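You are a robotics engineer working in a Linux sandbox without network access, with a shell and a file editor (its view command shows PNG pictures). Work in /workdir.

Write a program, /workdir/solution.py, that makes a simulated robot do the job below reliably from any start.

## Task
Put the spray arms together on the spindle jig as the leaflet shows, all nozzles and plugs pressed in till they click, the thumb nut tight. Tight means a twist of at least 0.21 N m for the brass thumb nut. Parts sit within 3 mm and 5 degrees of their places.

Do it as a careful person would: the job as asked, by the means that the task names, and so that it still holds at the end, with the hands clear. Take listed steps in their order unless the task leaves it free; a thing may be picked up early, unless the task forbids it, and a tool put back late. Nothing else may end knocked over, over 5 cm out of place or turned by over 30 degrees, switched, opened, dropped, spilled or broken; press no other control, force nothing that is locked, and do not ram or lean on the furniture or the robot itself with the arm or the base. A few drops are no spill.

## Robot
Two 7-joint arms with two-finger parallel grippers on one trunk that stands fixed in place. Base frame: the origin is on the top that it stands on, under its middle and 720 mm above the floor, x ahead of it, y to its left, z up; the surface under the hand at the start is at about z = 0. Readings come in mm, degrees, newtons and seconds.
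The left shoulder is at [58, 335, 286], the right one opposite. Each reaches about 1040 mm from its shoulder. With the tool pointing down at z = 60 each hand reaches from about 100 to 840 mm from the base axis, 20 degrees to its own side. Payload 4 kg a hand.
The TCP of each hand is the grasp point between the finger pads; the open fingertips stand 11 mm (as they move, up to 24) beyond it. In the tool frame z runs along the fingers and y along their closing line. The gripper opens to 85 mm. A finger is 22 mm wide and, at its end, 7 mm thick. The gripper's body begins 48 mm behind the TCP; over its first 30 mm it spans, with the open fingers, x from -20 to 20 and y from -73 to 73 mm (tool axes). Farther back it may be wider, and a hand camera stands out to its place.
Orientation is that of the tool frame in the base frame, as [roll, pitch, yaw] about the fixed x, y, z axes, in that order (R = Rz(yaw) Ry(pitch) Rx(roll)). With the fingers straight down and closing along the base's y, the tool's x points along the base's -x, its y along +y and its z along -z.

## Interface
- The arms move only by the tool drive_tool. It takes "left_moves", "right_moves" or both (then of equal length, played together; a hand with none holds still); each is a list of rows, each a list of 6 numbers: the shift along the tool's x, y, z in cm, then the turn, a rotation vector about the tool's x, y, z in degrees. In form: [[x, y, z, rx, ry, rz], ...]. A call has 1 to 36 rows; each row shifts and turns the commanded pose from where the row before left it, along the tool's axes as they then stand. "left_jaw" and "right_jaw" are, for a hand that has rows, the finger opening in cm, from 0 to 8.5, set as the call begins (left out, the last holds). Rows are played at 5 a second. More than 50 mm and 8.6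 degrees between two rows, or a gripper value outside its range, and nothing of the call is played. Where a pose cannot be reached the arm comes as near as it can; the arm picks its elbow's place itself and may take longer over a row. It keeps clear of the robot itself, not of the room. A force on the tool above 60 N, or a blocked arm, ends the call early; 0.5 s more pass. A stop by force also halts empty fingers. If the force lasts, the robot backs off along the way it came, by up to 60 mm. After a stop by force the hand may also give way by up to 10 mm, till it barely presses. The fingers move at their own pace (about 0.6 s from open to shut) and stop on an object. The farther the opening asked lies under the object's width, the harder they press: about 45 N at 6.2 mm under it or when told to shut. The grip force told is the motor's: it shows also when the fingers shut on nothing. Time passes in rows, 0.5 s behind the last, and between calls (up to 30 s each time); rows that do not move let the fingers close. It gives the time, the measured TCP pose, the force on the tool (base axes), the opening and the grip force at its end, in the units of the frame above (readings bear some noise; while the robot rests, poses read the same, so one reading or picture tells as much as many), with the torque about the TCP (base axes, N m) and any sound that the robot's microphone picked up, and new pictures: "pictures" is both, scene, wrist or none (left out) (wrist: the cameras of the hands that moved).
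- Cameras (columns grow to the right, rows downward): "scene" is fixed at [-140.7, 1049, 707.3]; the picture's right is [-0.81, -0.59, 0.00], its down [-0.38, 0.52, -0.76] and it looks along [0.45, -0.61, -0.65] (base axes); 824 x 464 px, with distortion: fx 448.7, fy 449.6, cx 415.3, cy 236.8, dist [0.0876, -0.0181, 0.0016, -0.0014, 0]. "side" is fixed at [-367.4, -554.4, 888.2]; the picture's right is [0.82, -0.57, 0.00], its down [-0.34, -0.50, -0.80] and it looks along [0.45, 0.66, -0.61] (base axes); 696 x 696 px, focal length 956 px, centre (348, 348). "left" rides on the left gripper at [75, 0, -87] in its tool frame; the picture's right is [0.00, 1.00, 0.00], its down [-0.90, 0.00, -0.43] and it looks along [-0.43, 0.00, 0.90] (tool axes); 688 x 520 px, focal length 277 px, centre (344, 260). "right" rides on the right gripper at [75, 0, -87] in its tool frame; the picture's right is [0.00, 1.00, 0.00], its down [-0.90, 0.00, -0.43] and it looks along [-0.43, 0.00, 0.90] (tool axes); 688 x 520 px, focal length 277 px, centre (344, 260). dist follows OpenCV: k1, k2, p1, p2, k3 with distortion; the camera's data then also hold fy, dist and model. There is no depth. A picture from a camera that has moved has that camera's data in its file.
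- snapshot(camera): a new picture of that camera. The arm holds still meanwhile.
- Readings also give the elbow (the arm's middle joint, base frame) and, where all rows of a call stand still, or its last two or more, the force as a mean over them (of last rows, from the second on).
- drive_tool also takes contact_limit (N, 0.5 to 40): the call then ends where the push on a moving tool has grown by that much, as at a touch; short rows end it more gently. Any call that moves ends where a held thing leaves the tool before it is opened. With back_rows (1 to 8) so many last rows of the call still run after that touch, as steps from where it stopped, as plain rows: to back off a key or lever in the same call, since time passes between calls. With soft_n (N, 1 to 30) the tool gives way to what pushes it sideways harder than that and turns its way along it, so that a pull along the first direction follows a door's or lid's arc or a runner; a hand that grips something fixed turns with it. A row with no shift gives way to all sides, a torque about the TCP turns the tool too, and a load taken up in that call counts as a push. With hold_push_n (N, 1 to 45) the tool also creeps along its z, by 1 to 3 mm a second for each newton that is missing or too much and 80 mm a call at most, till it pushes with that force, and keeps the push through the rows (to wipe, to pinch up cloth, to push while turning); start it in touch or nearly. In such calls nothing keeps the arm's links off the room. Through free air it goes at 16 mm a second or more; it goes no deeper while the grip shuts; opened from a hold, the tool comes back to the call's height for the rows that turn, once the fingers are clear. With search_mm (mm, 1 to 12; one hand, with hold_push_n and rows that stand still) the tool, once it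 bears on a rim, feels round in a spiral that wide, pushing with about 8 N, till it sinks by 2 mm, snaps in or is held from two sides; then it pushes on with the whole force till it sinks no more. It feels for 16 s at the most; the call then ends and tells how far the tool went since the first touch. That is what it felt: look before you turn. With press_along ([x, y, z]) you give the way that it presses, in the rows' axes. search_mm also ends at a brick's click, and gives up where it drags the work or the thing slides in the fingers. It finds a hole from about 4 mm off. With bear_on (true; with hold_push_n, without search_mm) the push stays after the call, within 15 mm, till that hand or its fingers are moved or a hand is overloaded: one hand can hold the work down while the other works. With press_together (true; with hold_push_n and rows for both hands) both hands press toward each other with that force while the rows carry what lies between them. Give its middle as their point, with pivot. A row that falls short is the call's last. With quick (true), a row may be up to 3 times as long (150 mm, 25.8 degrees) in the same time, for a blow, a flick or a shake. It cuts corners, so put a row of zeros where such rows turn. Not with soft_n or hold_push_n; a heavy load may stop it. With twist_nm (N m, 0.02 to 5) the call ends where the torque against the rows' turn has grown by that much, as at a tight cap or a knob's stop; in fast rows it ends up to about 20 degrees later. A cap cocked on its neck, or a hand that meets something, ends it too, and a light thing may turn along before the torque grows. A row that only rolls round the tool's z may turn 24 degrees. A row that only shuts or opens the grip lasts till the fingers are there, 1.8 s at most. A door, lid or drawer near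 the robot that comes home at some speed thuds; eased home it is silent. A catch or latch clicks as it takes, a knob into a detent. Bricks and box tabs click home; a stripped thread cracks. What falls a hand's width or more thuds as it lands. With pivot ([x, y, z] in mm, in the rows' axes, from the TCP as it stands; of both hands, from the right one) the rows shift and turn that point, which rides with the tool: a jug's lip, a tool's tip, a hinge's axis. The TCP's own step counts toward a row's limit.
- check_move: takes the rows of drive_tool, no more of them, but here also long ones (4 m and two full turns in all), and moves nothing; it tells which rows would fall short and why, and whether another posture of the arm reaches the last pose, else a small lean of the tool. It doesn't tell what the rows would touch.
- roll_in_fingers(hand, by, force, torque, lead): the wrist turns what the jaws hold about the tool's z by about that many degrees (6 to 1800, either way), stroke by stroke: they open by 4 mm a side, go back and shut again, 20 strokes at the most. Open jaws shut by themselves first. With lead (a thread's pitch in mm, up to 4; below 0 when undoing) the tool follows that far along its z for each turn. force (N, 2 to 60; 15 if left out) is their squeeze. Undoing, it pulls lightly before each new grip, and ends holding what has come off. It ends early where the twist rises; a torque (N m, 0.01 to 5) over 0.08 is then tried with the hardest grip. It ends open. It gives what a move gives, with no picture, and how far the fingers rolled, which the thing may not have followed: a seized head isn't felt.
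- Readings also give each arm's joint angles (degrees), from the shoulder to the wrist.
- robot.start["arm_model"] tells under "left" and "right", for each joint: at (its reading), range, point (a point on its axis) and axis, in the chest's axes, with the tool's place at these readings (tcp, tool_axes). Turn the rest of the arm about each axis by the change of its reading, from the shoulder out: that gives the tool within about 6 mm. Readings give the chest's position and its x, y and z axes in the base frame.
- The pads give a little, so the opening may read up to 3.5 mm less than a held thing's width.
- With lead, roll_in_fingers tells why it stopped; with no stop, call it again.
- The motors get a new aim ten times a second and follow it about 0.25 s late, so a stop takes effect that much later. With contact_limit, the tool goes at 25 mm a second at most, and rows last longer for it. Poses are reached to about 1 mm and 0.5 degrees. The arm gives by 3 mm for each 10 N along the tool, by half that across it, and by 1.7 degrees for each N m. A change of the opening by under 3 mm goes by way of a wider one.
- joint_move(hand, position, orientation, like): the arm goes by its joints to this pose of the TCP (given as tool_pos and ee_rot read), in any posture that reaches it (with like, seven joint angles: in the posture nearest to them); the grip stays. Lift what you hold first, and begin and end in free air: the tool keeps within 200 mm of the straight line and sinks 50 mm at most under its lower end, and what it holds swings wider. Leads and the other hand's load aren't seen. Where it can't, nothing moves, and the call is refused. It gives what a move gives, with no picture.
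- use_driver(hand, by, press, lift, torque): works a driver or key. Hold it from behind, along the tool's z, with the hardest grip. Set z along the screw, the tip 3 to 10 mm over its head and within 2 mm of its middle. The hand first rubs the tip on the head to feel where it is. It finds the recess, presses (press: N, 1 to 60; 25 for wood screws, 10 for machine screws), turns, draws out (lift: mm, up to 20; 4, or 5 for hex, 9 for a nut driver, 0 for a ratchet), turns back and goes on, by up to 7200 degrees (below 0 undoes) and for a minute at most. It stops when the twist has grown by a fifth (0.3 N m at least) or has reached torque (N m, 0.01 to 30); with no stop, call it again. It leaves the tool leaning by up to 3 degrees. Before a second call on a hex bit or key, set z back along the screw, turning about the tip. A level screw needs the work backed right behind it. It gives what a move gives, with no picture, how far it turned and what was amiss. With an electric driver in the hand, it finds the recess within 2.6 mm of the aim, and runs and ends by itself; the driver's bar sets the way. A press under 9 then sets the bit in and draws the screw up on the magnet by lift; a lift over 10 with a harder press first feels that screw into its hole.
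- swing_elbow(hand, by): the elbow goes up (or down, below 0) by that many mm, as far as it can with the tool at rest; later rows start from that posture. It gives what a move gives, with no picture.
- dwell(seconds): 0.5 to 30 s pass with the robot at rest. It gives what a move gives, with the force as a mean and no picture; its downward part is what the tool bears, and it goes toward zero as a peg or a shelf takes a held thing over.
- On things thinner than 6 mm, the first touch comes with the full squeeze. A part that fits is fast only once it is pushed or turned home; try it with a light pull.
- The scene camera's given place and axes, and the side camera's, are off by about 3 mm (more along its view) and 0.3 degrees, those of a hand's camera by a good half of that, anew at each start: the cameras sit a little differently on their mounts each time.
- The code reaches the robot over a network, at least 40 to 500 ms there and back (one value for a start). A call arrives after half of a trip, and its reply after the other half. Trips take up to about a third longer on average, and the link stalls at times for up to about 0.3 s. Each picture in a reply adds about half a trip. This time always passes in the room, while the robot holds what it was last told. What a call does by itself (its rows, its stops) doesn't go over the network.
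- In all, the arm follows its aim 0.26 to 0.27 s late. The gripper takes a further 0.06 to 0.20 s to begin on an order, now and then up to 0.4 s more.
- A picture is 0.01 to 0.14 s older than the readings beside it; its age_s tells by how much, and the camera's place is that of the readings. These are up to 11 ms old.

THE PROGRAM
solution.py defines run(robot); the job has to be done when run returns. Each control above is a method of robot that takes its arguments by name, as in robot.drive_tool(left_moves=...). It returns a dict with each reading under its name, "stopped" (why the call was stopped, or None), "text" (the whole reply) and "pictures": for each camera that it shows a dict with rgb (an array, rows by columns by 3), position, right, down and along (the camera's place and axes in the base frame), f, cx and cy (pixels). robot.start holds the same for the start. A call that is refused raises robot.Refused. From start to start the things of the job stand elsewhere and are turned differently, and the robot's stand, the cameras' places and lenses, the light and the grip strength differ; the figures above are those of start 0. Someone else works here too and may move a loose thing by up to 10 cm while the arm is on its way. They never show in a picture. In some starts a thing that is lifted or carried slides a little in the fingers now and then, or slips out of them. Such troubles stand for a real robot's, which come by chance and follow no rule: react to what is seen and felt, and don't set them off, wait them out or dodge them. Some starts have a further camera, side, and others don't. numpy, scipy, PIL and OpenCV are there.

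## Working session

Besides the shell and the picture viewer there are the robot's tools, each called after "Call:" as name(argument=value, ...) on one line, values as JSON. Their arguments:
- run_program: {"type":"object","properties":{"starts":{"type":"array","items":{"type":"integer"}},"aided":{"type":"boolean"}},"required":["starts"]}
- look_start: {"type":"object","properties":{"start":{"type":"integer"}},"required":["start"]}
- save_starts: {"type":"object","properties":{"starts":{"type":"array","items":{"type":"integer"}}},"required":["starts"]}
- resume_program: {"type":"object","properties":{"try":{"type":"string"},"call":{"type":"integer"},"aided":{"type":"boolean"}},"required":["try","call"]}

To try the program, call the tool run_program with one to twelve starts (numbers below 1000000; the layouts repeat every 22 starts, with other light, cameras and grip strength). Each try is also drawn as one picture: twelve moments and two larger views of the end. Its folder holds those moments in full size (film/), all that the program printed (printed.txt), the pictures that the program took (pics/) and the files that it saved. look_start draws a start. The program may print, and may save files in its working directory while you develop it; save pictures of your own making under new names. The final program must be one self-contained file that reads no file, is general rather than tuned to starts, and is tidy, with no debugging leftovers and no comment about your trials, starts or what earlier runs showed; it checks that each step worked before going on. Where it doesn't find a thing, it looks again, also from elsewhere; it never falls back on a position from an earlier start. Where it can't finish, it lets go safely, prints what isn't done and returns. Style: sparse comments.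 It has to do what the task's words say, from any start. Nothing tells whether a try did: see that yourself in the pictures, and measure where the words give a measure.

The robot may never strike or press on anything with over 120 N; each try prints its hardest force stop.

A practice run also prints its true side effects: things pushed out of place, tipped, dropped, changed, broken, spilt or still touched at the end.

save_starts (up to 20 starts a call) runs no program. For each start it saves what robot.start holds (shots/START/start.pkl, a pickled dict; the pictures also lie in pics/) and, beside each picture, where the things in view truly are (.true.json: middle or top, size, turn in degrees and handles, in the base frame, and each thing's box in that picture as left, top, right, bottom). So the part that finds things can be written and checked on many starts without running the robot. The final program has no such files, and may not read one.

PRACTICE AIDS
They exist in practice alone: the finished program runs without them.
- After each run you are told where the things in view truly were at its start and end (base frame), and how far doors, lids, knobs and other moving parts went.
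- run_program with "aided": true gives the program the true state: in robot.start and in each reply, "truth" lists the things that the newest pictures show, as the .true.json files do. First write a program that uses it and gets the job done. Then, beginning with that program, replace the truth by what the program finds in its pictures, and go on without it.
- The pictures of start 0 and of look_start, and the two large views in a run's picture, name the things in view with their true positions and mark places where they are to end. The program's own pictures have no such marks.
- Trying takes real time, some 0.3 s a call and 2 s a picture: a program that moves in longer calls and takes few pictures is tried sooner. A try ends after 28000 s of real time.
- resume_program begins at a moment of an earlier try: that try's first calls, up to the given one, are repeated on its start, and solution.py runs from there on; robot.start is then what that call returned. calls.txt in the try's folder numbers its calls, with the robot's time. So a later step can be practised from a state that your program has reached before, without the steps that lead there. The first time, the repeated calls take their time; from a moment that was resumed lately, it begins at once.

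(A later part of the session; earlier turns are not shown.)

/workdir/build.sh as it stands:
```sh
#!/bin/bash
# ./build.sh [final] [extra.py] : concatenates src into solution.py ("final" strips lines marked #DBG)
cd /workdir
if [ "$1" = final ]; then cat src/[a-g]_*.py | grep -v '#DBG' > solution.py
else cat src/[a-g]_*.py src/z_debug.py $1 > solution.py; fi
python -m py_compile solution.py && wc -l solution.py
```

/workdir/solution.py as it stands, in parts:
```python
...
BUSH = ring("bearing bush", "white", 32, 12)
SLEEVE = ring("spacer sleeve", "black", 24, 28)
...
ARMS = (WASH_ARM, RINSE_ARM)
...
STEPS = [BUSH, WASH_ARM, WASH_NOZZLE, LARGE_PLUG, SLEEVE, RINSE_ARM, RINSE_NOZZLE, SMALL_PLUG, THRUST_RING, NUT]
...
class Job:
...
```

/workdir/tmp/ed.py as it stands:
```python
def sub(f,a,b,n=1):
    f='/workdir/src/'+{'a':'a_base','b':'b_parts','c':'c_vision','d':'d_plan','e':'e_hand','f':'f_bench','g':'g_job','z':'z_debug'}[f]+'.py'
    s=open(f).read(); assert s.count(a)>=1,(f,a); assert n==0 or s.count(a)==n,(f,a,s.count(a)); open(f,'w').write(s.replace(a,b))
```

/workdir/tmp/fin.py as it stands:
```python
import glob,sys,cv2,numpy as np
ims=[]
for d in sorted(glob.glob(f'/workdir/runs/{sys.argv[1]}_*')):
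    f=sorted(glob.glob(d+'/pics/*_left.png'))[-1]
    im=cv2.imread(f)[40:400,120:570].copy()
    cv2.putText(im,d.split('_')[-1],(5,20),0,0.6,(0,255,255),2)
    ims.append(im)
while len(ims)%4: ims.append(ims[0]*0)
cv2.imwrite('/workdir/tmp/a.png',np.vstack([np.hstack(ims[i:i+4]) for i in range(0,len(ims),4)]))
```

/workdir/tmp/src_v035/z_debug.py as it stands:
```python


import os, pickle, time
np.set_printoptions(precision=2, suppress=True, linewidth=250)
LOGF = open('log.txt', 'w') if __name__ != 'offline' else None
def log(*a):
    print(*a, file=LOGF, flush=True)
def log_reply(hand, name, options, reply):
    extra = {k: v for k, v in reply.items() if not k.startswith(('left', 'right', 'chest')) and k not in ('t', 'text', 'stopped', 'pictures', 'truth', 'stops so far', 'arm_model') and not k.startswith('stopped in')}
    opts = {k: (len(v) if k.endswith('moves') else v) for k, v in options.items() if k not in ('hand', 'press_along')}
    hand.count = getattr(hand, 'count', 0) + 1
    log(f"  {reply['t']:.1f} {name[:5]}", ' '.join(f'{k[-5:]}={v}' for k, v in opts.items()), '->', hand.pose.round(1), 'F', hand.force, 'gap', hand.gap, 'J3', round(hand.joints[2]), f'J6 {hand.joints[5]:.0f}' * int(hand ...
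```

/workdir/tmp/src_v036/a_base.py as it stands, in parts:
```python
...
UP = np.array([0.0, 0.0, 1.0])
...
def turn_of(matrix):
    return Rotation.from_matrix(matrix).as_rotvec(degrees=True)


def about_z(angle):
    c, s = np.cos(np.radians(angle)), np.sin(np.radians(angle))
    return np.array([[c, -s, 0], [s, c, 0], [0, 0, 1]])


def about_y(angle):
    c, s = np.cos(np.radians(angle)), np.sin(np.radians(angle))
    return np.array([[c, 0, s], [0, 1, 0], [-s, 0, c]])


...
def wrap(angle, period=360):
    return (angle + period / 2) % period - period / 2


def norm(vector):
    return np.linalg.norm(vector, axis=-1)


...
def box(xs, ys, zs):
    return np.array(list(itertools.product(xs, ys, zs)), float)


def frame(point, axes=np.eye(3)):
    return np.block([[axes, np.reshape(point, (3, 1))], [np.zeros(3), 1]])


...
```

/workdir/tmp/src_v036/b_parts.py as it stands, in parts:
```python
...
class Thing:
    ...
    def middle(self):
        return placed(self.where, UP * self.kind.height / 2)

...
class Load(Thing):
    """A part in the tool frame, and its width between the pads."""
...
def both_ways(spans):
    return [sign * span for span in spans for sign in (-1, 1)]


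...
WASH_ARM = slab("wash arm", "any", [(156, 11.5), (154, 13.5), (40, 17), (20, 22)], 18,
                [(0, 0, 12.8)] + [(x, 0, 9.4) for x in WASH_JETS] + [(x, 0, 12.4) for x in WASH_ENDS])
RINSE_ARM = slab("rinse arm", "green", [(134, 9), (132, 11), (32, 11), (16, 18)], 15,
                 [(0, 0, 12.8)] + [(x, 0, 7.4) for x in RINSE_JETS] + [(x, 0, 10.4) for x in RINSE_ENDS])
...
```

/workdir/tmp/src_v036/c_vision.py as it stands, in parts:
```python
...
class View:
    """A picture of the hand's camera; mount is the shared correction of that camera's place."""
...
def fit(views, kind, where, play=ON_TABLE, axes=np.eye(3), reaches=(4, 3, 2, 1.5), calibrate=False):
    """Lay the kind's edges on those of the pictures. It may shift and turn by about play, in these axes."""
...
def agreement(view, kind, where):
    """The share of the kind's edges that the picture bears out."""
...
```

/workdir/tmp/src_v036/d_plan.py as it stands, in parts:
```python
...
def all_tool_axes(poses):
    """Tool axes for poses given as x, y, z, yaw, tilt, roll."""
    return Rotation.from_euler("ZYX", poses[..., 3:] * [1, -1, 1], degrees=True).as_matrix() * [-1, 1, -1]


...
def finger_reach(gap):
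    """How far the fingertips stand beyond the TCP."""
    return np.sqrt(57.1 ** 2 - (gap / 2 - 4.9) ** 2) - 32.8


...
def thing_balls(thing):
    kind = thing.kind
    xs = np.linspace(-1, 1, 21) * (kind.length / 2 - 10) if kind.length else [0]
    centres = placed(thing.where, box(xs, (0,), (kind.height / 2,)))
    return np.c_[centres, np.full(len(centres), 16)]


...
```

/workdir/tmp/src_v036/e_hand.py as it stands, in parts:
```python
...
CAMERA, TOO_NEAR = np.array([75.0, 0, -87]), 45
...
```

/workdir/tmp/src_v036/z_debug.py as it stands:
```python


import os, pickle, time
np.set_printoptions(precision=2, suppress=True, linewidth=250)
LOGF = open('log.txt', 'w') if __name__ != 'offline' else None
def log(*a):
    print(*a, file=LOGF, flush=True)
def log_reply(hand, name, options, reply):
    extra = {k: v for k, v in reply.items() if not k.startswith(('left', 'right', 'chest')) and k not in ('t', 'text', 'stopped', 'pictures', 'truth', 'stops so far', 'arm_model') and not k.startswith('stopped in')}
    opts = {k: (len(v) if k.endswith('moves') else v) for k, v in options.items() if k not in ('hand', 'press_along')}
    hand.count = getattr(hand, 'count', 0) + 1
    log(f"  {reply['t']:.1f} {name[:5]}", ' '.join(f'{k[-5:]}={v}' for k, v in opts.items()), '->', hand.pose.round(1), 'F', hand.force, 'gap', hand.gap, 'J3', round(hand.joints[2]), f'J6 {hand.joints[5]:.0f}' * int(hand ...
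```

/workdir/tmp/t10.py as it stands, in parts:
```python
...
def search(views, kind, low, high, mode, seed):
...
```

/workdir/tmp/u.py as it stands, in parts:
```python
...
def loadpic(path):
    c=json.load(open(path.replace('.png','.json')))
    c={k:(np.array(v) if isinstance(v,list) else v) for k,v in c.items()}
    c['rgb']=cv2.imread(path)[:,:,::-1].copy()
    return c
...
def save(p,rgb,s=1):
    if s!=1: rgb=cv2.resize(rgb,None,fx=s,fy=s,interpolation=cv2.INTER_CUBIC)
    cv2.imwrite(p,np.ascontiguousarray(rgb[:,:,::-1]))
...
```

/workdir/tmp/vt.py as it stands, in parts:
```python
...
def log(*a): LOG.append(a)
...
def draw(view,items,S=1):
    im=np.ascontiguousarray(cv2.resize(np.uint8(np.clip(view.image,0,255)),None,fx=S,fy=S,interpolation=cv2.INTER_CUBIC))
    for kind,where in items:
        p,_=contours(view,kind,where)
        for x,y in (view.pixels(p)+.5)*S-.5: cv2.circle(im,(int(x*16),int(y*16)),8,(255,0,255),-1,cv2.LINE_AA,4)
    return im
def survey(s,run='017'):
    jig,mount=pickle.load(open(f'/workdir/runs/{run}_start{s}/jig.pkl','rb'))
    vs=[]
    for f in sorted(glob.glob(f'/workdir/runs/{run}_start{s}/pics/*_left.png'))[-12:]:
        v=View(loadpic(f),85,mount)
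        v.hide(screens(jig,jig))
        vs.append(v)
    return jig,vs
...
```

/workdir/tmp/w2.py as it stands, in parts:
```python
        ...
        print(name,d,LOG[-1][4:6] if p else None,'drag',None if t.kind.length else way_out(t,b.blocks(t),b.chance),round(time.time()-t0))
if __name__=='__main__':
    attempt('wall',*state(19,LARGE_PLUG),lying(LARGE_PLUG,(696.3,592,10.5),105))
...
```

```bash
cd /workdir; for s in 104 105; do echo == $s; grep -n -B14 -A3 "TROUBLE the wash arm slipped" runs/036_start$s/log.txt | cut -c1-190; done
```

```text
== 104
81-plan wash arm [350.44 592.31  -0.  ] room 7.0 [356.57 592.15  26.68 178.52  40.     0.  ] stance 1 
82-  140.0 drive moves=9 t_jaw=5.5 -> [360.  591.5  71.1 178.5  40.1  -0.3] F [ 0.  -0.3 -0.3] gap 55.3 J3 11   
83-  look
84-   confirm wash arm [-0.24 -0.72] [0.75 0.66]
85-  142.8 drive moves=3 -> [355.6 592.9  48.9 178.2  39.9   0.2] F [ 1.3  0.2 -0.7] gap 55.3 J3 10   
86-  look
87-   confirm wash arm [-0.17 -0.03] [0.7 0.6]
88-  145.0 drive moves=4 limit=4 -> [356.1 591.   32.  178.7  40.1   0. ] F [ 0.5 -0.3 -0.2] gap 55.3 J3 10   
89-  146.2 drive moves=2 limit=4 -> [355.7 590.9  27.4 178.7  40.1   0. ] F [-0.2  0.2  0.5] gap 55.3 J3 10   
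90-  147.7 drive moves=2 t_jaw=3.2 -> [355.7 591.1  27.3 178.8  40.1  -0.1] F [-0.1  0.2 -0.1] gap 43.9 J3 10   
91-   held [ 0.79 -0.3   0.17]
92-  149.3 drive moves=4 -> [355.2 590.6  70.8 178.1  40.    0. ] F [ 0.5 -0.6 -2.7] gap 43.9 J3 11   
93-put wash arm [345.35 369.86  32.  ] room 7.0 [345.35 375.49  59.31 -90.01  40.     0.  ]
94-  152.3 drive moves=13 -> [ 374.7  452.4  166.3 -124.    40.1    0.1] F [0.4 0.4 1.8] gap 32.2 J3 16  stopped in row 10 (left hand): the held thing left the tool 
95:TROUBLE the wash arm slipped out of the fingers
96-  153.8 drive moves=2 t_jaw=5.3 -> [ 374.8  452.2  164.9 -124.1   40.2   -0.1] F [ 0.  -0.6 -0.2] gap 53.2 J3 16   
97-  155.6 drive moves=5 -> [ 391.1  475.9  209.7 -124.    40.1   -0.1] F [-0.7  0.3 -0.3] gap 53.2 J3 16   
98-  158.3 drive moves=6 t_jaw=8.5 -> [344.9 462.6 237.9 -89.9  37.1   0. ] F [-0.7  0.   0.1] gap 85.2 J3 25   
== 105
81-plan wash arm [349.67 592.1   -0.  ] room 7.0 [355.79 591.94  26.68 178.48  40.     0.  ] stance 1 
82-  125.7 drive moves=11 t_jaw=5.5 -> [354.7 590.6  69.  177.7  40.2   0.9] F [ 0.7 -0.5  0. ] gap 55.7 J3 -1   
83-  look
84-   confirm wash arm [0.62 0.28] [0.83 0.76]
85-  127.0 drive moves=3 -> [356.4 592.2  48.2 178.7  40.   -0.6] F [ 0.5 -0.8 -1.4] gap 55.7 J3 0   
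86-  look
87-   confirm wash arm [ 0.34 -0.48] [0.72 0.71]
88-  128.6 drive moves=4 limit=4 -> [357.4 592.8  32.5 178.4  40.    0. ] F [ 0.6  0.5 -0.2] gap 55.7 J3 0   
89-  129.6 drive moves=2 limit=4 -> [358.1 592.7  26.8 178.4  40.    0. ] F [-0.1  0.2 -0.2] gap 55.7 J3 0   
90-  130.8 drive moves=2 t_jaw=3.2 -> [357.9 592.2  26.8 178.4  40.1   0. ] F [ 0.3 -0.5 -0.3] gap 43.9 J3 0   
91-   held [-0.75  0.5   0.8 ]
92-  132.1 drive moves=4 -> [356.5 591.2  72.  178.4  39.9  -0. ] F [-0.1 -0.1 -2.2] gap 43.9 J3 0   
93-put wash arm [344.99 370.02  32.  ] room 7.0 [345.01 377.23  58.81 -90.13  40.    -0.  ]
94-  134.6 drive moves=13 -> [ 355.2  461.4  152.5 -131.7   39.7   -0.5] F [0.2 0.  1.3] gap 31.6 J3 2  stopped in row 9 (left hand): the held thing left the tool 
95:TROUBLE the wash arm slipped out of the fingers
96-  135.8 drive moves=2 t_jaw=5.3 -> [ 354.8  461.   151.7 -131.8   39.7   -0.5] F [0.  0.7 0.2] gap 53.5 J3 2   
97-  137.4 drive moves=5 -> [ 374.9  483.5  196.8 -131.7   39.7   -0.6] F [0.3 1.  0.7] gap 53.5 J3 3   
98-  139.8 drive moves=7 t_jaw=8.5 -> [343.6 461.1 237.5 -90.2  37.1   0.3] F [ 0.6 -0.1 -0.6] gap 85.0 J3 12   
```

```bash
cd /workdir && grep -n "^jig\|TROUBLE\|^plan wash arm\|^put wash arm\|in hand\|found wash arm\|confirm wash arm" runs/036_start109/log.txt | cut -c1-190; grep -n -B22 -A16 "TROUBLE the wash arm hangs" runs/036_start109/log.txt | cut -c1-190
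```

```text
11:jig [294.51 320.12] -0.09882915215025553 [ 1.41  0.95  2.85  0.07 -0.01  0.17] [0.77 0.74 0.69 0.74]
37:found wash arm [287.8 542.2  -0. ] 0.69 1
80:plan wash arm [287.79 542.17  -0.  ] room 7.0 [293.92 542.04  26.68 178.75  40.     0.  ] stance 1 
83:   confirm wash arm [0.1  0.11] [0. 0.]
89:found wash arm [316.2 597.7   0. ] 0.78 1
90:TROUBLE the wash arm was not where it had been seen
98:jig again [-0.15 -0.14] [0. 0.] [0.64 0.65 0.65]
100:plan wash arm [316.2  597.72   0.  ] room 7.0 [362.82 594.84  27.28  -3.53 -10.    -0.  ] stance 1 
106:   confirm wash arm [-0.28 -0.26] [0.79 0.  ]
109:   confirm wash arm [0.06 0.04] [0.81 0.  ]
115:put wash arm [294.51 320.12  32.  ] room 7.0 [294.43 273.61  59.46 -90.1  -10.    -0.  ]
118:   in hand 0.23 [-18.56  -1.07  26.8 ] -52.6 162.0 False
119:TROUBLE the wash arm hangs askew in the fingers
120:put wash arm [435.06 639.88   3.  ] room 7.0 [ 402.18  606.99   30.46 -135.    -10.     -0.  ]
137:jig again [-5.51 -2.53] [-17.62  -2.36] [0.06 0.2  0.66]
139:plan wash arm [435.06 639.88  -0.  ] room 7.0 [ 439.39  644.21   26.68 -135.     40.      0.  ] stance 1 
143:   confirm wash arm [ 2.45 -1.77] [0.18 0.05]
149:found wash arm [439.7 642.7   0. ] 0.67 1
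150:TROUBLE the wash arm was not where it had been seen
151:plan wash arm [439.7  642.71   0.  ] room 7.0 [ 439.7   642.71   24.68 -135.5    -0.     -0.  ] stance 1 relay
154:   confirm wash arm [0.04 0.13] [0.71 0.  ]
157:   confirm wash arm [-0.04 -0.07] [0.77 0.  ]
163:put wash arm [435.06 639.88   3.  ] room 7.0 [ 435.17  640.06   27.5  -120.     -0.      0.  ]
169:plan wash arm [435.06 639.88  -0.  ] room 7.0 [432.   634.57  26.68  60.    40.     0.  ] stance 1 
174:   confirm wash arm [0.24 0.69] [0.73 0.58]
177:   confirm wash arm [0.01 0.09] [0.69 0.4 ]
183:put wash arm [276.88 317.76  32.  ] room 7.0 [276.8  311.84  58.53  89.17  40.     0.  ]
429:   in hand 0.69 [-0.16  0.07  0.26] -0.3 0.9 False
97-  look
98-jig again [-0.15 -0.14] [0. 0.] [0.64 0.65 0.65]
99-   inspect wash arm [-0.38 -0.06 -0.45] 0.07 [np.float64(0.06), np.float64(0.05), np.float64(0.1)]
100-plan wash arm [316.2  597.72   0.  ] room 7.0 [362.82 594.84  27.28  -3.53 -10.    -0.  ] stance 1 
101-  169.3 drive moves=12 t_jaw=4.75 -> [ 368.1  347.7  161.8 -171.4   21.4    0.3] F [ 0.2  0.7 -0.3] gap 48.1 J3 4   
102-  172.6 drive moves=12 t_jaw=4.75 -> [388.9 463.1 120.6 -87.4   5.5  -0. ] F [0.6 0.5 1.3] gap 48.1 J3 25   
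103-  176.1 drive moves=12 t_jaw=4.75 -> [363.4 593.4  70.8  -3.7  -9.8  -0.2] F [-0.3  0.5  0.6] gap 48.1 J3 51   
104-  179.3 joint like=[-36.25205761084392, 36.391034386413445, 0.0, 105.99100059523731, 8.580822730831201, 45.61120753462026, -146.50127017523] ition=[363.4, 593.4, 70.8] ation=[-179.8, -9.
105-  look
106-   confirm wash arm [-0.28 -0.26] [0.79 0.  ]
107-  181.5 drive moves=3 -> [362.5 594.6  49.2  -3.3 -10.3  -0. ] F [-0.8 -0.1  0.2] gap 48.1 J3 4   
108-  look
109-   confirm wash arm [0.06 0.04] [0.81 0.  ]
110-  183.8 drive moves=4 limit=4 -> [362.9 595.   32.3  -3.3  -9.6   0.2] F [-0.1 -0.1 -0.5] gap 48.1 J3 4   
111-  185.1 drive moves=2 limit=4 -> [362.4 594.8  27.1  -3.4 -10.2   0. ] F [ 0.5  0.5 -0.4] gap 48.1 J3 5   
112-  186.8 drive moves=2 t_jaw=2.45 -> [362.5 594.8  27.3  -3.4 -10.2   0. ] F [-0.2  0.8 -0.1] gap 38.1 J3 4   
113-   held [-0.24 -0.07  0.14]
114-  188.5 drive moves=4 -> [361.5 593.9  73.3  -3.3 -10.1  -0. ] F [ 0.  -0.2 -1.6] gap 37.9 J3 3   
115-put wash arm [294.51 320.12  32.  ] room 7.0 [294.43 273.61  59.46 -90.1  -10.    -0.  ]
116-  192.1 drive moves=13 -> [298.8 271.5 163.5 -91.6  -9.7   1.9] F [13.3  0.1 -2.3] gap 36.3 J3 -24   
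117-  look
118-   in hand 0.23 [-18.56  -1.07  26.8 ] -52.6 162.0 False
119:TROUBLE the wash arm hangs askew in the fingers
120-put wash arm [435.06 639.88   3.  ] room 7.0 [ 402.18  606.99   30.46 -135.    -10.     -0.  ]
121-  197.9 drive moves=11 -> [ 388.1  613.8   68.8 -133.7   -9.    -1.3] F [ 0.4 -0.3 -1.9] gap 34.7 J3 -22   
122-  199.3 swing by=27.45523425761553 -> [ 388.   613.8   69.2 -133.8   -8.9   -1.3] F [ 0.7 -0.1 -2. ] gap 34.7 J3 -17   
123-  200.7 drive moves=2 -> [ 401.5  606.3   75.8 -134.8  -10.2   -0.2] F [-0.3 -1.3 -1.9] gap 34.6 J3 -18   
124-  203.6 drive moves=9 limit=3 -> [ 400.4  606.9   35.5 -134.8   -9.8    0. ] F [-1.   0.3 -1.9] gap 34.6 J3 -13 J6 18  
125-  206.7 drive moves=18 limit=2 -> [ 402.1  605.3   28.1 -135.2   -9.8    0.1] F [-0.3  0.1  1.1] gap 34.6 J3 -12 J6 17 stopped in row 11 (left hand): touch 
126-  208.2 drive moves=2 t_jaw=4.55 -> [ 402.   605.3   28.1 -135.2   -9.8    0.1] F [0.5 0.  0.4] gap 45.5 J3 -12 J6 17  
127-  210.7 drive moves=4 -> [ 401.2  605.8   73.3 -135.2   -9.8    0.1] F [-0.1 -0.4 -0.1] gap 45.5 J3 -18   
128-  214.1 drive moves=10 t_jaw=8.5 -> [293.5 411.9 235.6 -90.1  36.8   0.3] F [ 0.2 -1.3  0. ] gap 85.1 J3 -25   
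129-  look
130-  217.2 drive moves=7 t_jaw=8.5 -> [ 340.8  366.9  209.3 -135.1   37.1    0.1] F [-0.2 -1.1  0.5] gap 85.1 J3 -34   
131-  219.0 swing by=36.79286826219527 -> [ 340.4  367.   209.4 -134.9   37.1    0.1] F [ 0.3 -0.3 -0.9] gap 85.1 J3 -17   
132-  look
133-  222.4 drive moves=9 t_jaw=8.5 -> [332.8 310.1 207.8 164.8  37.1   0.2] F [-0.6 -0.2  0.3] gap 85.1 J3 -30   
134-  225.1 drive moves=9 t_jaw=8.5 -> [310.2 256.2 206.5 105.   37.3   0. ] F [ 1.2 -1.3 -0.6] gap 85.1 J3 -45   
135-  228.1 joint like=[40.47920865285592, 23.469805425043173, 0.0, 110.77323913593226, 20.505927290164642, 78.61956601784519, 24.46405542963091] ition=[310.2, 256.2, 206.5] ation=[180.0, 37
```

```bash
cd /workdir && for f in runs/0{29,30,34,36}_start*/log.txt runs/03{2,5}_start*/log.txt; do t=$(grep -m1 "^plan wash arm" $f | sed 's/.*room//' | awk '{gsub(/[\[\]]/," "); print $1, $6}'); s=$(grep -c "wash arm slipped" $f); echo -n "$(echo $f | sed 's/runs\///;s/_start/:/;s/\/log.txt//') $t s$s | "; done; echo; sed -n '36,58p' runs/036_start109/log.txt | grep found | cut -c1-100
```

```text
029:44 7.0 40. s0 | 029:45 7.0 40. s0 | 029:46 7.0 40. s0 | 029:47 7.0 40. s0 | 029:48 7.0 40. s0 | 029:49 7.0 40. s0 | 029:50 7.0 40. s0 | 029:51 7.0 40. s0 | 029:52 7.0 40. s0 | 029:53 7.0 40. s0 | 029:54 7.0 40. s0 | 029:55 7.0 40. s0 | 030:56 7.0 40. s0 | 030:57 7.0 40. s0 | 030:58 7.0 40. s0 | 030:59 7.0 40. s0 | 030:60 7.0 40. s0 | 030:61 7.0 40. s0 | 030:62 7.0 40. s0 | 030:63 7.0 40. s0 | 030:64 7.0 40. s0 | 030:65 7.0 40. s0 | 030:66 7.0 40. s0 | 030:70 7.0 40. s0 | 034:91 7.0 40. s0 | 036:100 7.0 40. s0 | 036:101 7.0 40. s0 | 036:102 7.0 40. s0 | 036:103 7.0 40. s0 | 036:104 7.0 40. s1 | 036:105 7.0 40. s1 | 036:106 7.0 40. s0 | 036:107 7.0 40. s0 | 036:108 7.0 40. s0 | 036:109 7.0 40.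 s0 | 036:110 7.0 40. s0 | 036:111 7.0 40. s0 | 032:0 7.0 40. s0 | 032:10 7.0 40. s0 | 032:11 7.0 40. s0 | 032:14 7.0 40. s0 | 032:15 7.0 40. s0 | 032:18 7.0 40. s0 | 032:19 7.0 40. s0 | 032:2 7.0 40. s0 | 032:20 7.0 40. s0 | 032:4 7.0 40. s0 | 032:5 7.0 40. s0 | 032:6 7.0 40. s0 | 035:1 7.0 40. s0 | 035:10 7.0 40. s0 | 035:12 7.0 40. s0 | 035:13 7.0 40. s0 | 035:16 7.0 40. s0 | 035:17 7.0 40. s0 | 035:19 7.0 40. s0 | 035:21 7.0 40. s0 | 035:3 7.0 40. s0 | 035:7 7.0 40. s0 | 035:8 7.0 40. s0 | 035:9 7.0 40. s0 | 
found rinse arm [274.9  84.5  -0. ] 0.69 1
found wash arm [287.8 542.2  -0. ] 0.69 1
found tray [228.7 -15.1  -0. ] 0.67 1
found large end plug [531.2 645.5  -0. ] 0.89 1
found large end plug [388.7 749.1  -0. ] 0.82 1
found spacer sleeve [466.4 770.7  -0. ] 0.82 1
found wash nozzle [279.  761.2   0. ] 0.79 1
found small end plug [-26.5 138.1  -0. ] 0.77 1
found thrust ring [492.1  62.9  -0. ] 0.77 1
found bearing bush [382.9 643.5   0. ] 0.76 1
found rinse nozzle [341.  -19.3   0. ] 0.76 1
found wash nozzle [246.8 706.3   4. ] 0.75 1
found wash nozzle [602.6 697.6   0. ] 0.74 1
found wash nozzle [ 98.2 581.   -0. ] 0.73 1
found thumb nut [565.4  70.8  -0. ] 0.72 1
found wash nozzle [101.  509.5   0. ] 0.72 1
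found rinse nozzle [ 85.7 209.5  -0. ] 0.7 1
found rinse nozzle [ 21.  136.5   0. ] 0.69 1
found small end plug [ 78.5 248.   -0. ] 0.69 1
found rinse nozzle [130.7 228.5  -0. ] 0.68 1
found wash nozzle [-18.8 427.    0. ] 0.66 1
```

```bash
cd /workdir/tmp && cat > h2.py <<'E'
from vt import *
import re
def cases(pattern):
    out=[]
    for f in sorted(glob.glob(pattern)):
        d=f[:-8];pics=sorted(glob.glob(d+'/pics/*_left.png'),key=lambda p:int(p.split('/')[-1].split('_')[0]))[1:]
        n=0;pose=None
        for l in open(f):
            if l.startswith('jig ['): mount=np.array(re.findall(r'\[([^\]]*)\]',l)[1].split(),float)
            if l.startswith('  look'): n+=1
            if l.startswith('put '): kind=WASH_ARM if 'wash arm' in l else RINSE_ARM; g=re.findall(r'\[([^\]]*)\]',l); seat=np.array(g[0].split(),float); put=np.array(g[1].split(),float)
            m=re.search(r'-> \[([^\]]*)\].*gap ([\d.]+)',l)
            if m: pose=np.array(m[1].split(),float);gap=float(m[2])
            if 'in hand' in l:
                yaw=90 if kind is WASH_ARM else 0
                yaw+=180*round(wrap(put[3]-yaw)/180)
                where=np.linalg.inv(frame(put[:3],all_tool_axes(put)))@frame(seat,about_z(put[3]))
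                out.append((d.split('/')[-1],pics[n-1],mount,pose,gap,Load(kind,where,kind.width),l.split()[2]))
    return out
def check(case,reaches=(6,4,3,2,1.5),play=[2,1,2,1e-3,10,1e-3],show=False):
    name,pic,mount,pose,gap,load,old=case
    v=View(loadpic(pic),gap,mount);axes=all_tool_axes(pose);W=frame(pose[:3],axes)
    pads=UP*(finger_reach(gap)-5)
    swung=[W@frame(pads,about_y(a))@frame(-pads)@load.where for a in range(-48,49,8)]
    fits=[fit([v],load.kind,w,play,axes,reaches) for w in swung]
    sc,w=max(((agreement(v,load.kind,w),w) for w in fits),key=first)
    seen=replace(load,where=np.linalg.inv(W)@w)
    if show: return draw(v,[(load.kind,w)]),draw(v,[(load.kind,W@load.where)])
    return round(float(sc),2),round(float(norm(thing_balls(seen)-thing_balls(load)).max()),1)
if __name__=='__main__':
    C=cases('/workdir/runs/035_start1/log.txt')
    print([check(c) for c in C],[check(c,(14,10,6,4,3,2,1.5)) for c in C],[check(c,(14,10,6,4,3,2,1.5),[2,1,2,1,10,1]) for c in C])
    save('a.png',np.vstack([np.hstack(check(c,show=True)) for c in C[:2]]))
E
python h2.py
```

```text
[(0.22, 3.2), (0.2, 19.8), (0.75, 1.7), (0.77, 0.9)] [(0.39, 5.6), (0.33, 7.5), (0.75, 1.7), (0.77, 0.9)] [(0.38, 5.8), (0.33, 8.0), (0.82, 1.6), (0.77, 0.8)]
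```

View /workdir/tmp/a.png

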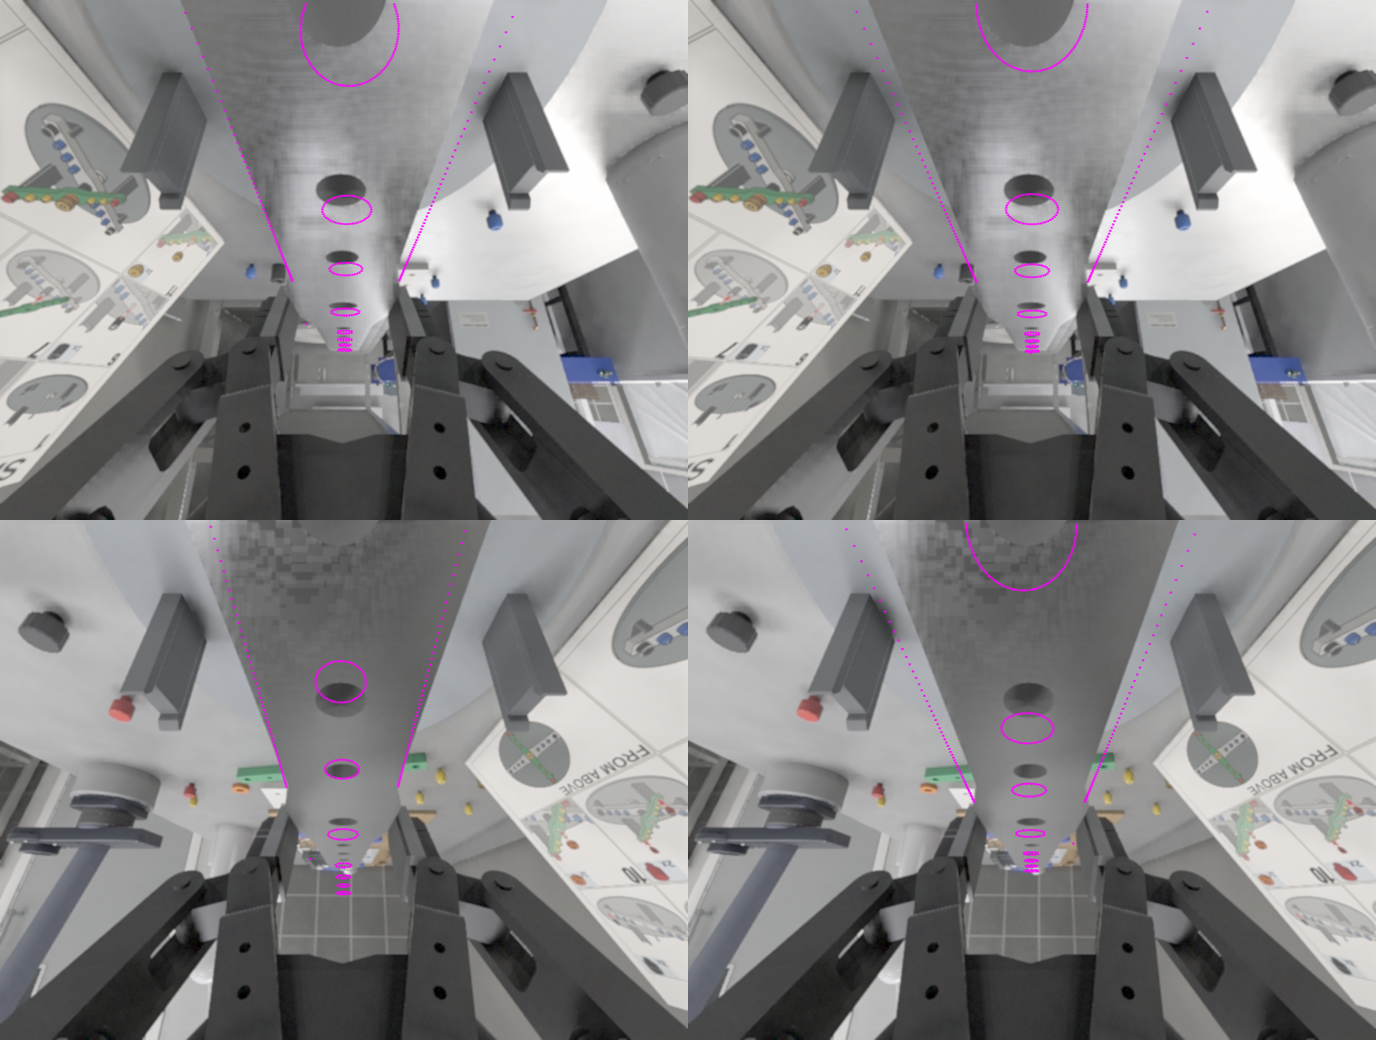

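```bash
cd /workdir/tmp && cat > h3.py <<'E'
from h2 import *
def check2(case,show=False):
    name,pic,mount,pose,gap,load,old=case
    v=View(loadpic(pic),gap,mount);axes=all_tool_axes(pose);W=frame(pose[:3],axes)
    pads=UP*(finger_reach(gap)-5)
    guesses=[(a,0,0) for a in range(-48,49,8)]+list(itertools.product((-5,-2.5,0,2.5,5),(-6,-3,0,3,6),(0,-3)))
    swung=[W@frame(pads,about_y(a))@frame(-pads)@load.where@frame((x,0,z)) for a,x,z in guesses]
    fits=[fit([v],load.kind,w,[2,1,2,1e-3,10,1e-3],axes,(6,4,3,2,1.5)) for w in swung]
    sc,w=max(((agreement(v,load.kind,w),w) for w in fits),key=first)
    seen=replace(load,where=np.linalg.inv(W)@w)
    if show: return draw(v,[(load.kind,w)])
    return round(float(sc),2),round(float(norm(thing_balls(seen)-thing_balls(load)).max()),1),(np.linalg.inv(load.where)@seen.where)[:3,3].round(1),round(turn_of(seen.where[:3, :3] @ load.where[:3, :3].T)[1],1)
if __name__=='__main__':
    C=cases('/workdir/runs/035_start1/log.txt')+cases('/workdir/runs/036_start109/log.txt')
    for c in C:
        t=time.time();print(c[0],c[-1],check2(c),round(time.time()-t,1))
    save('a.png',np.hstack([check2(c,show=True) for c in C[:2]]))
E
python h3.py
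```

```text
035_start1 0.22 (0.78, 5.0, array([ 0.3, -0.6, -3.8]), np.float64(-0.5)) 1.8
035_start1 0.2 (0.85, 5.7, array([-1.2,  0.3, -4.9]), np.float64(-0.3)) 1.6
035_start1 0.75 (0.75, 1.7, array([-0.1, -0.3, -0.6]), np.float64(-0.4)) 1.7
035_start1 0.77 (0.77, 0.9, array([ 0.4, -0.1, -0.4]), np.float64(0.2)) 1.5
036_start109 0.23 (0.23, 163.2, array([ 21. ,  -1.1, -26.2]), np.float64(-53.0)) 1.6
036_start109 0.69 (0.7, 0.9, array([ 0.2,  0.1, -0.2]), np.float64(-0.3)) 1.5
```

View /workdir/tmp/a.png

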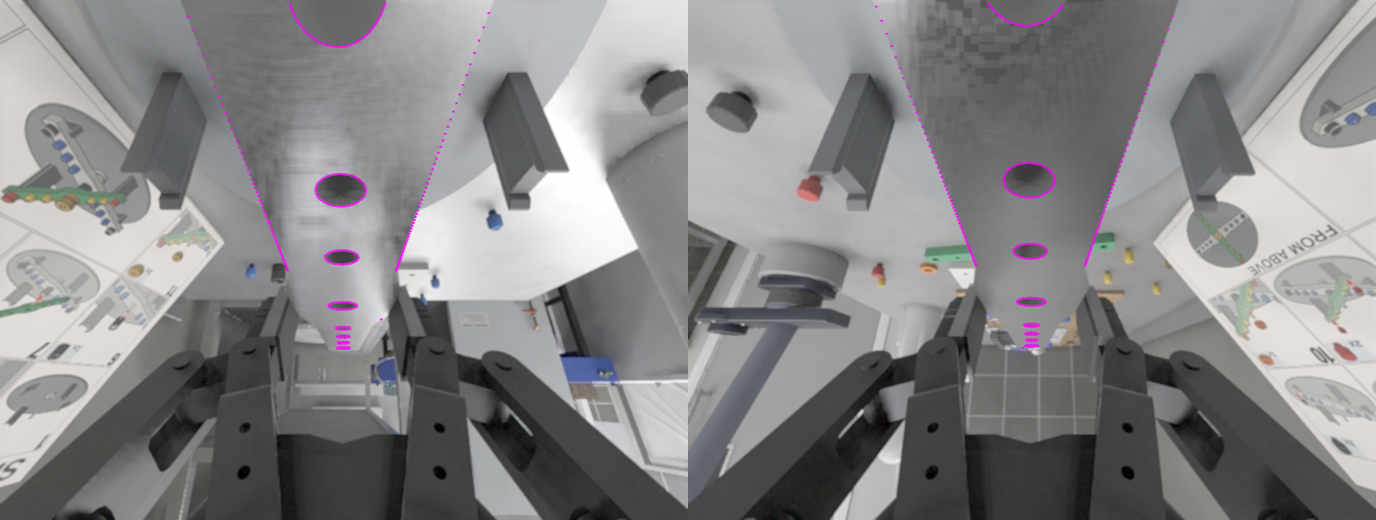

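```bash
cd /workdir/tmp && cat > e37.py <<'E'
from ed import sub
sub('e','''        if norm(thing_balls(self.load)[:, :3] - CAMERA).min() < TOO_NEAR:
            return False
''','')
sub('e','''CAMERA, TOO_NEAR = np.array([75.0, 0, -87]), 45
''','')
sub('f','''TABLE_CORNERS =''','''CAMERA = np.array([75.0, 0, -87])
TABLE_CORNERS =''')
sub('e','''        swung = [self.where @ frame(pads, about_y(angle)) @ frame(-pads) @ load.where for angle in range(-48, 49, 8)]
        fits = [fit(views, load.kind, where, [2, 1, 2, 1e-3, 10, 1e-3], self.axes, (6, 4, 3, 2, 1.5)) for where in swung]
''','''        slips = np.r_[box(range(-48, 49, 8), (0,), (0,)), box((-4, 0, 4), (-4, 0, 4), (0, -3, -6, -9))]
        guesses = [self.where @ frame(pads, about_y(swing)) @ frame(-pads) @ load.where @ frame((x, 0, z)) for swing, x, z in slips]
        fits = [fit(views, load.kind, where, [2, 1, 2, 1e-3, 10, 1e-3], self.axes, (6, 4, 3, 2, 1.5)) for where in guesses]
''')
sub('g','''The heavy wash arm swings if held off its middle."""
    for along in (0, 46, -46, 68, -68) if kind.length else (0,):''','''The heavy wash arm swings if held off its hub."""
    for along in (0, *both_ways((19, 46, 68))) if kind.length else (0,):''')
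sub('g','''abs(along) * (0.25 if kind is WASH_ARM else 0.09)''','''abs(along) * (0.25 if kind is WASH_ARM and abs(along) > 20 else 0.12)''')
E
python e37.py; cat c4.py | head -30; python c4.py 036 | cut -c1-220; python fin.py 036
```

```text
import glob,re,numpy as np,collections,sys
np.set_printoptions(precision=2,suppress=True,linewidth=200)
D=collections.defaultdict(list)
for f in sorted(glob.glob(f'/workdir/runs/{sys.argv[1]}_*/log.txt')):
    r=[];snaps=0;nofelt=[];nut=[]
    for l in open(f):
        m=re.match(r'\s+inspect ([a-z ]+) \[(.*?)\] (\S+) \[(.*)\]',l)
        if m:
            rims=[float(x) for x in re.findall(r'\d+\.\d+',m[4].replace('float64',''))] or [0]
            D[m[1]].append([float(m[2].split()[2]),float(m[3]),max(rims)])
            if m[1]=='thumb nut': nut.append(np.round(D[m[1]][-1],2).tolist())
        if re.match(r'put',l): last=l[4:20]
        m=re.match(r'\s+seated \[(.*?)\] (\S+)',l)
        if m and m[2]!='True': nofelt.append((last,m[1]))
        snaps+="snap" in l
        m=re.search(r"'fingers rolled': (.*?)[,}]",l)
        if m: r.append(m[1]+'T'*('torque asked' in l))
    print(f[14:26],r,'snaps',snaps,nofelt,nut)
for k,v in D.items():
    v=np.array(v);print(k,len(v),'z',np.percentile(v[:,0],[0,50,100]),'like',np.percentile(v[:,1],[0,10,50]),'rim',np.percentile(v[:,2],[0,10,50]))
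036_start100 ['1030.0', '740.0', '398.0T'] snaps 14 [] [[-0.65, 0.7, 0.63], [-0.31, 0.73, 0.61]]
036_start101 ['1030.0', '740.0', '397.0T'] snaps 14 [] [[-0.19, 0.7, 0.52], [-0.75, 0.68, 0.52]]
036_start102 ['1030.0', '740.0', '372.0T'] snaps 14 [] [[-0.17, 0.78, 0.67], [-0.11, 0.79, 0.67]]
036_start103 ['1030.0', '740.0', '372.0T'] snaps 14 [] [[-0.85, 0.68, 0.6], [-1.63, 0.46, 0.35]]
036_start104 ['1030.0', '740.0', '398.0T'] snaps 14 [] [[-0.89, 0.65, 0.51], [-0.77, 0.74, 0.62]]
036_start105 ['1030.0', '740.0', '398.0T'] snaps 14 [] [[-0.23, 0.84, 0.67], [-0.94, 0.78, 0.63]]
036_start106 ['960.0', '820.0', '372.0T'] snaps 14 [] [[0.51, 0.0, 0.49], [0.16, 0.72, 0.65]]
036_start107 ['1030.0', '740.0', '398.0T'] snaps 14 [] [[-0.26, 0.75, 0.61], [-0.31, 0.72, 0.57]]
036_start108 ['960.0', '810.0', '372.0T'] snaps 14 [] [[0.46, 0.79, 0.59], [-0.26, 0.78, 0.59]]
036_start109 ['960.0', '830.0', '372.0T'] snaps 14 [('large end plug [', '0.78 0.45 0.8 ')] [[0.43, 0.63, 0.51], [-0.4, 0.57, 0.53]]
036_start110 ['1030.0', '750.0', '372.0T'] snaps 14 [] [[-0.35, 0.73, 0.64], [-0.56, 0.77, 0.63]]
036_start111 ['1030.0', '740.0', '372.0T'] snaps 14 [('large end plug [', ' 0.67 -1.67  1.65')] [[-0.49, 0.8, 0.57], [-1.19, 0.74, 0.63]]
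bearing bush 12 z [-1.26 -0.41  0.3 ] like [0.51 0.51 0.59] rim [0.53 0.53 0.58]
wash arm 16 z [-2.89  0.12  0.8 ] like [0.05 0.07 0.68] rim [0.05 0.09 0.68]
wash nozzle 72 z [-2.97 -0.47  0.94] like [0.48 0.61 0.81] rim [0.26 0.4  0.54]
large end plug 26 z [-3.98 -1.56  8.78] like [0.   0.2  0.71] rim [0.33 0.43 0.5 ]
spacer sleeve 12 z [-1.67 -0.51  0.41] like [0.56 0.6  0.7 ] rim [0.51 0.54 0.63]
rinse arm 12 z [-0.7  -0.33  0.19] like [0.65 0.7  0.79] rim [0.65 0.7  0.79]
rinse nozzle 48 z [-2.96 -1.43  1.5 ] like [0.41 0.52 0.67] rim [0.13 0.32 0.48]
small end plug 24 z [-3.73 -1.67  1.93] like [0.35 0.39 0.56] rim [0.25 0.37 0.53]
thrust ring 12 z [-1.34 -0.14  0.94] like [0.57 0.64 0.73] rim [0.47 0.57 0.66]
thumb nut 24 z [-1.63 -0.33  0.51] like [0.   0.59 0.73] rim [0.35 0.51 0.6 ]
```

View /workdir/tmp/a.png

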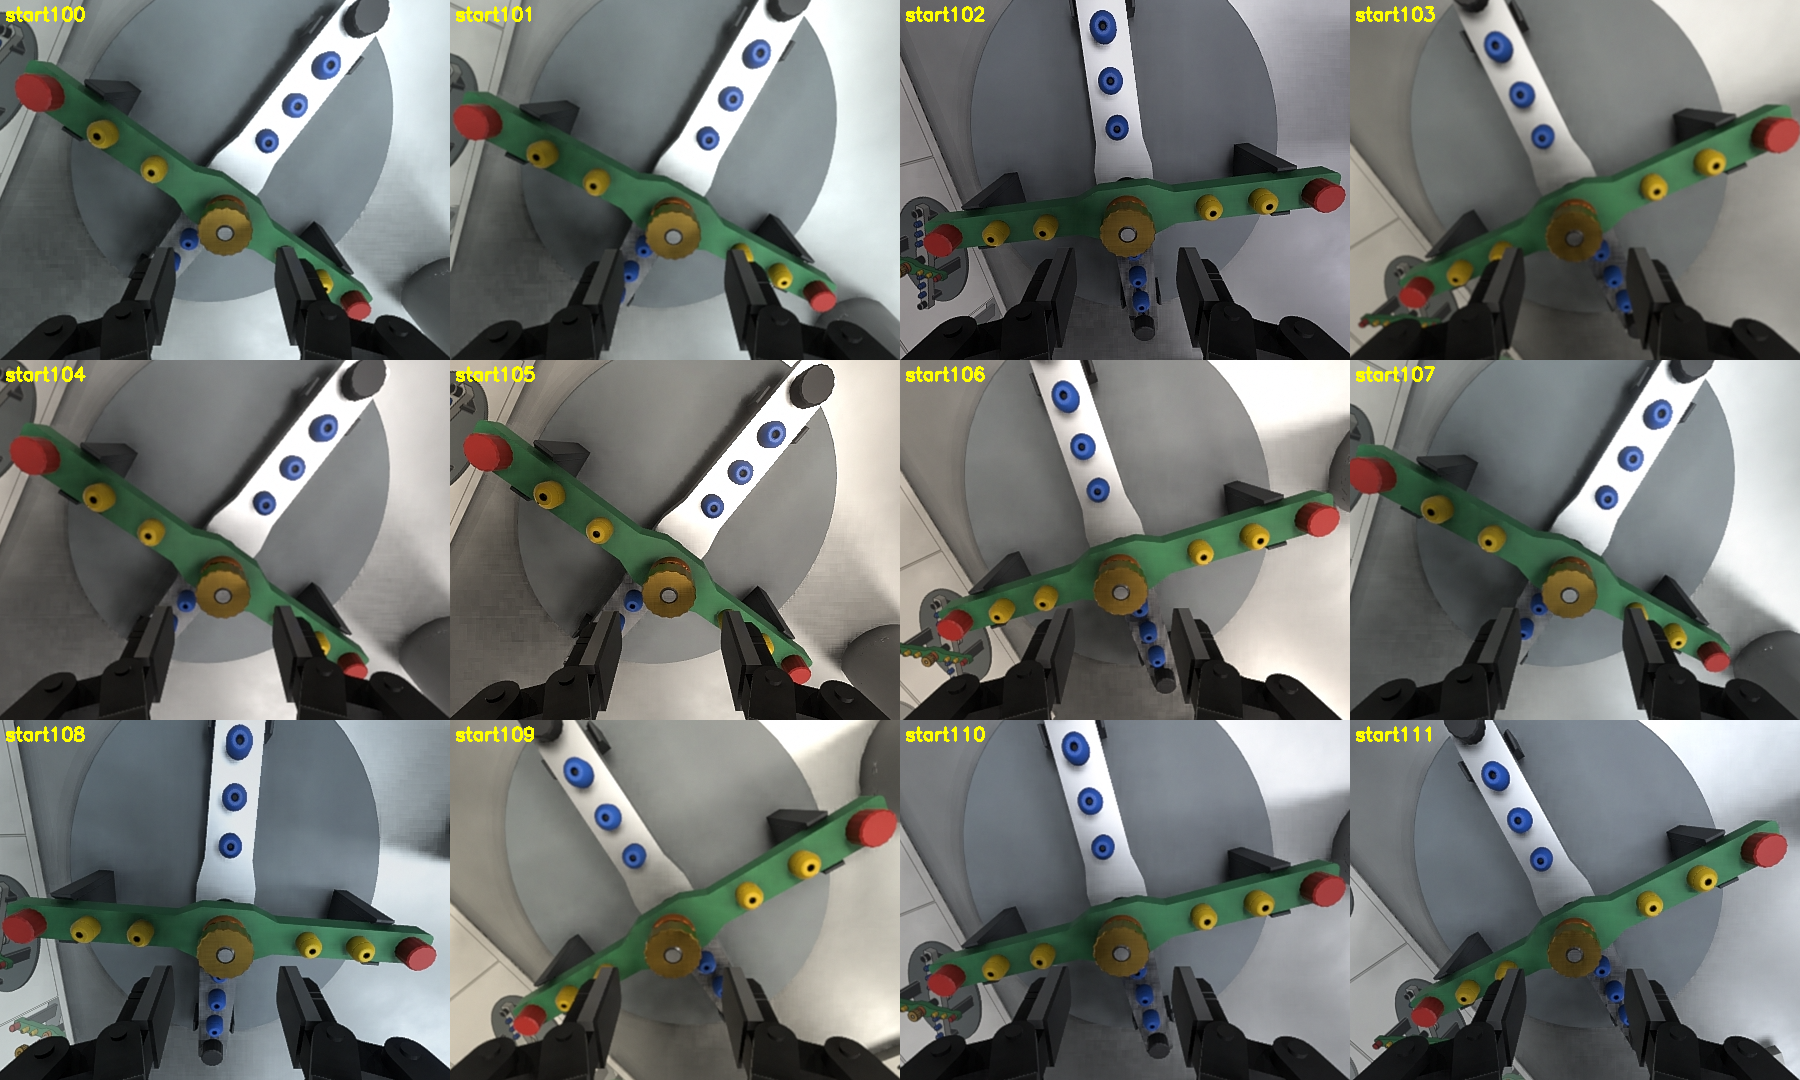

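```bash
cd /workdir && cat > tmp/x_off.py <<'E'

plain_holds = upright_holds
def upright_holds(kind):
    for handicap, load in plain_holds(kind):
        if not kind.length or 15 < abs((np.linalg.inv(load.where) @ [0, 0, finger_reach(load.width) - 5, 1])[0]) < 26:
            yield handicap, load
STEPS[:] = [BUSH, WASH_ARM, SLEEVE, RINSE_ARM]
Job.tighten = lambda self: None
E
./build.sh tmp/x_off.py; cd tmp; python - <<'E'
from vt import *
for kind in ARMS:
    print([(round(h,1),round((np.linalg.inv(l.where) @ [0, 0, finger_reach(l.width) - 5, 1])[0])) for h,l in upright_holds(kind)][:60:3])
E
```

```text
1763 solution.py
[(0.0, 0), (0.8, 5), (2.2, 2), (1.6, 5), (2.6, -2), (2.4, -3), (2.7, -17), (3.1, -24), (3.5, -24), (4.9, -17), (4.3, -23), (5.7, -20), (2.7, 17), (3.5, 24), (4.5, 17), (3.9, 14), (5.3, 18), (11.5, -46), (12.3, -41), (13.7, -44)]
[(0.0, 0), (0.8, 5), (2.2, 2), (1.6, 5), (2.6, -2), (2.4, -3), (2.7, -17), (3.1, -24), (3.5, -24), (4.9, -17), (4.3, -23), (5.7, -20), (2.7, 17), (3.5, 24), (4.5, 17), (3.9, 14), (5.3, 18), (5.5, -46), (6.3, -41), (7.7, -44)]
```

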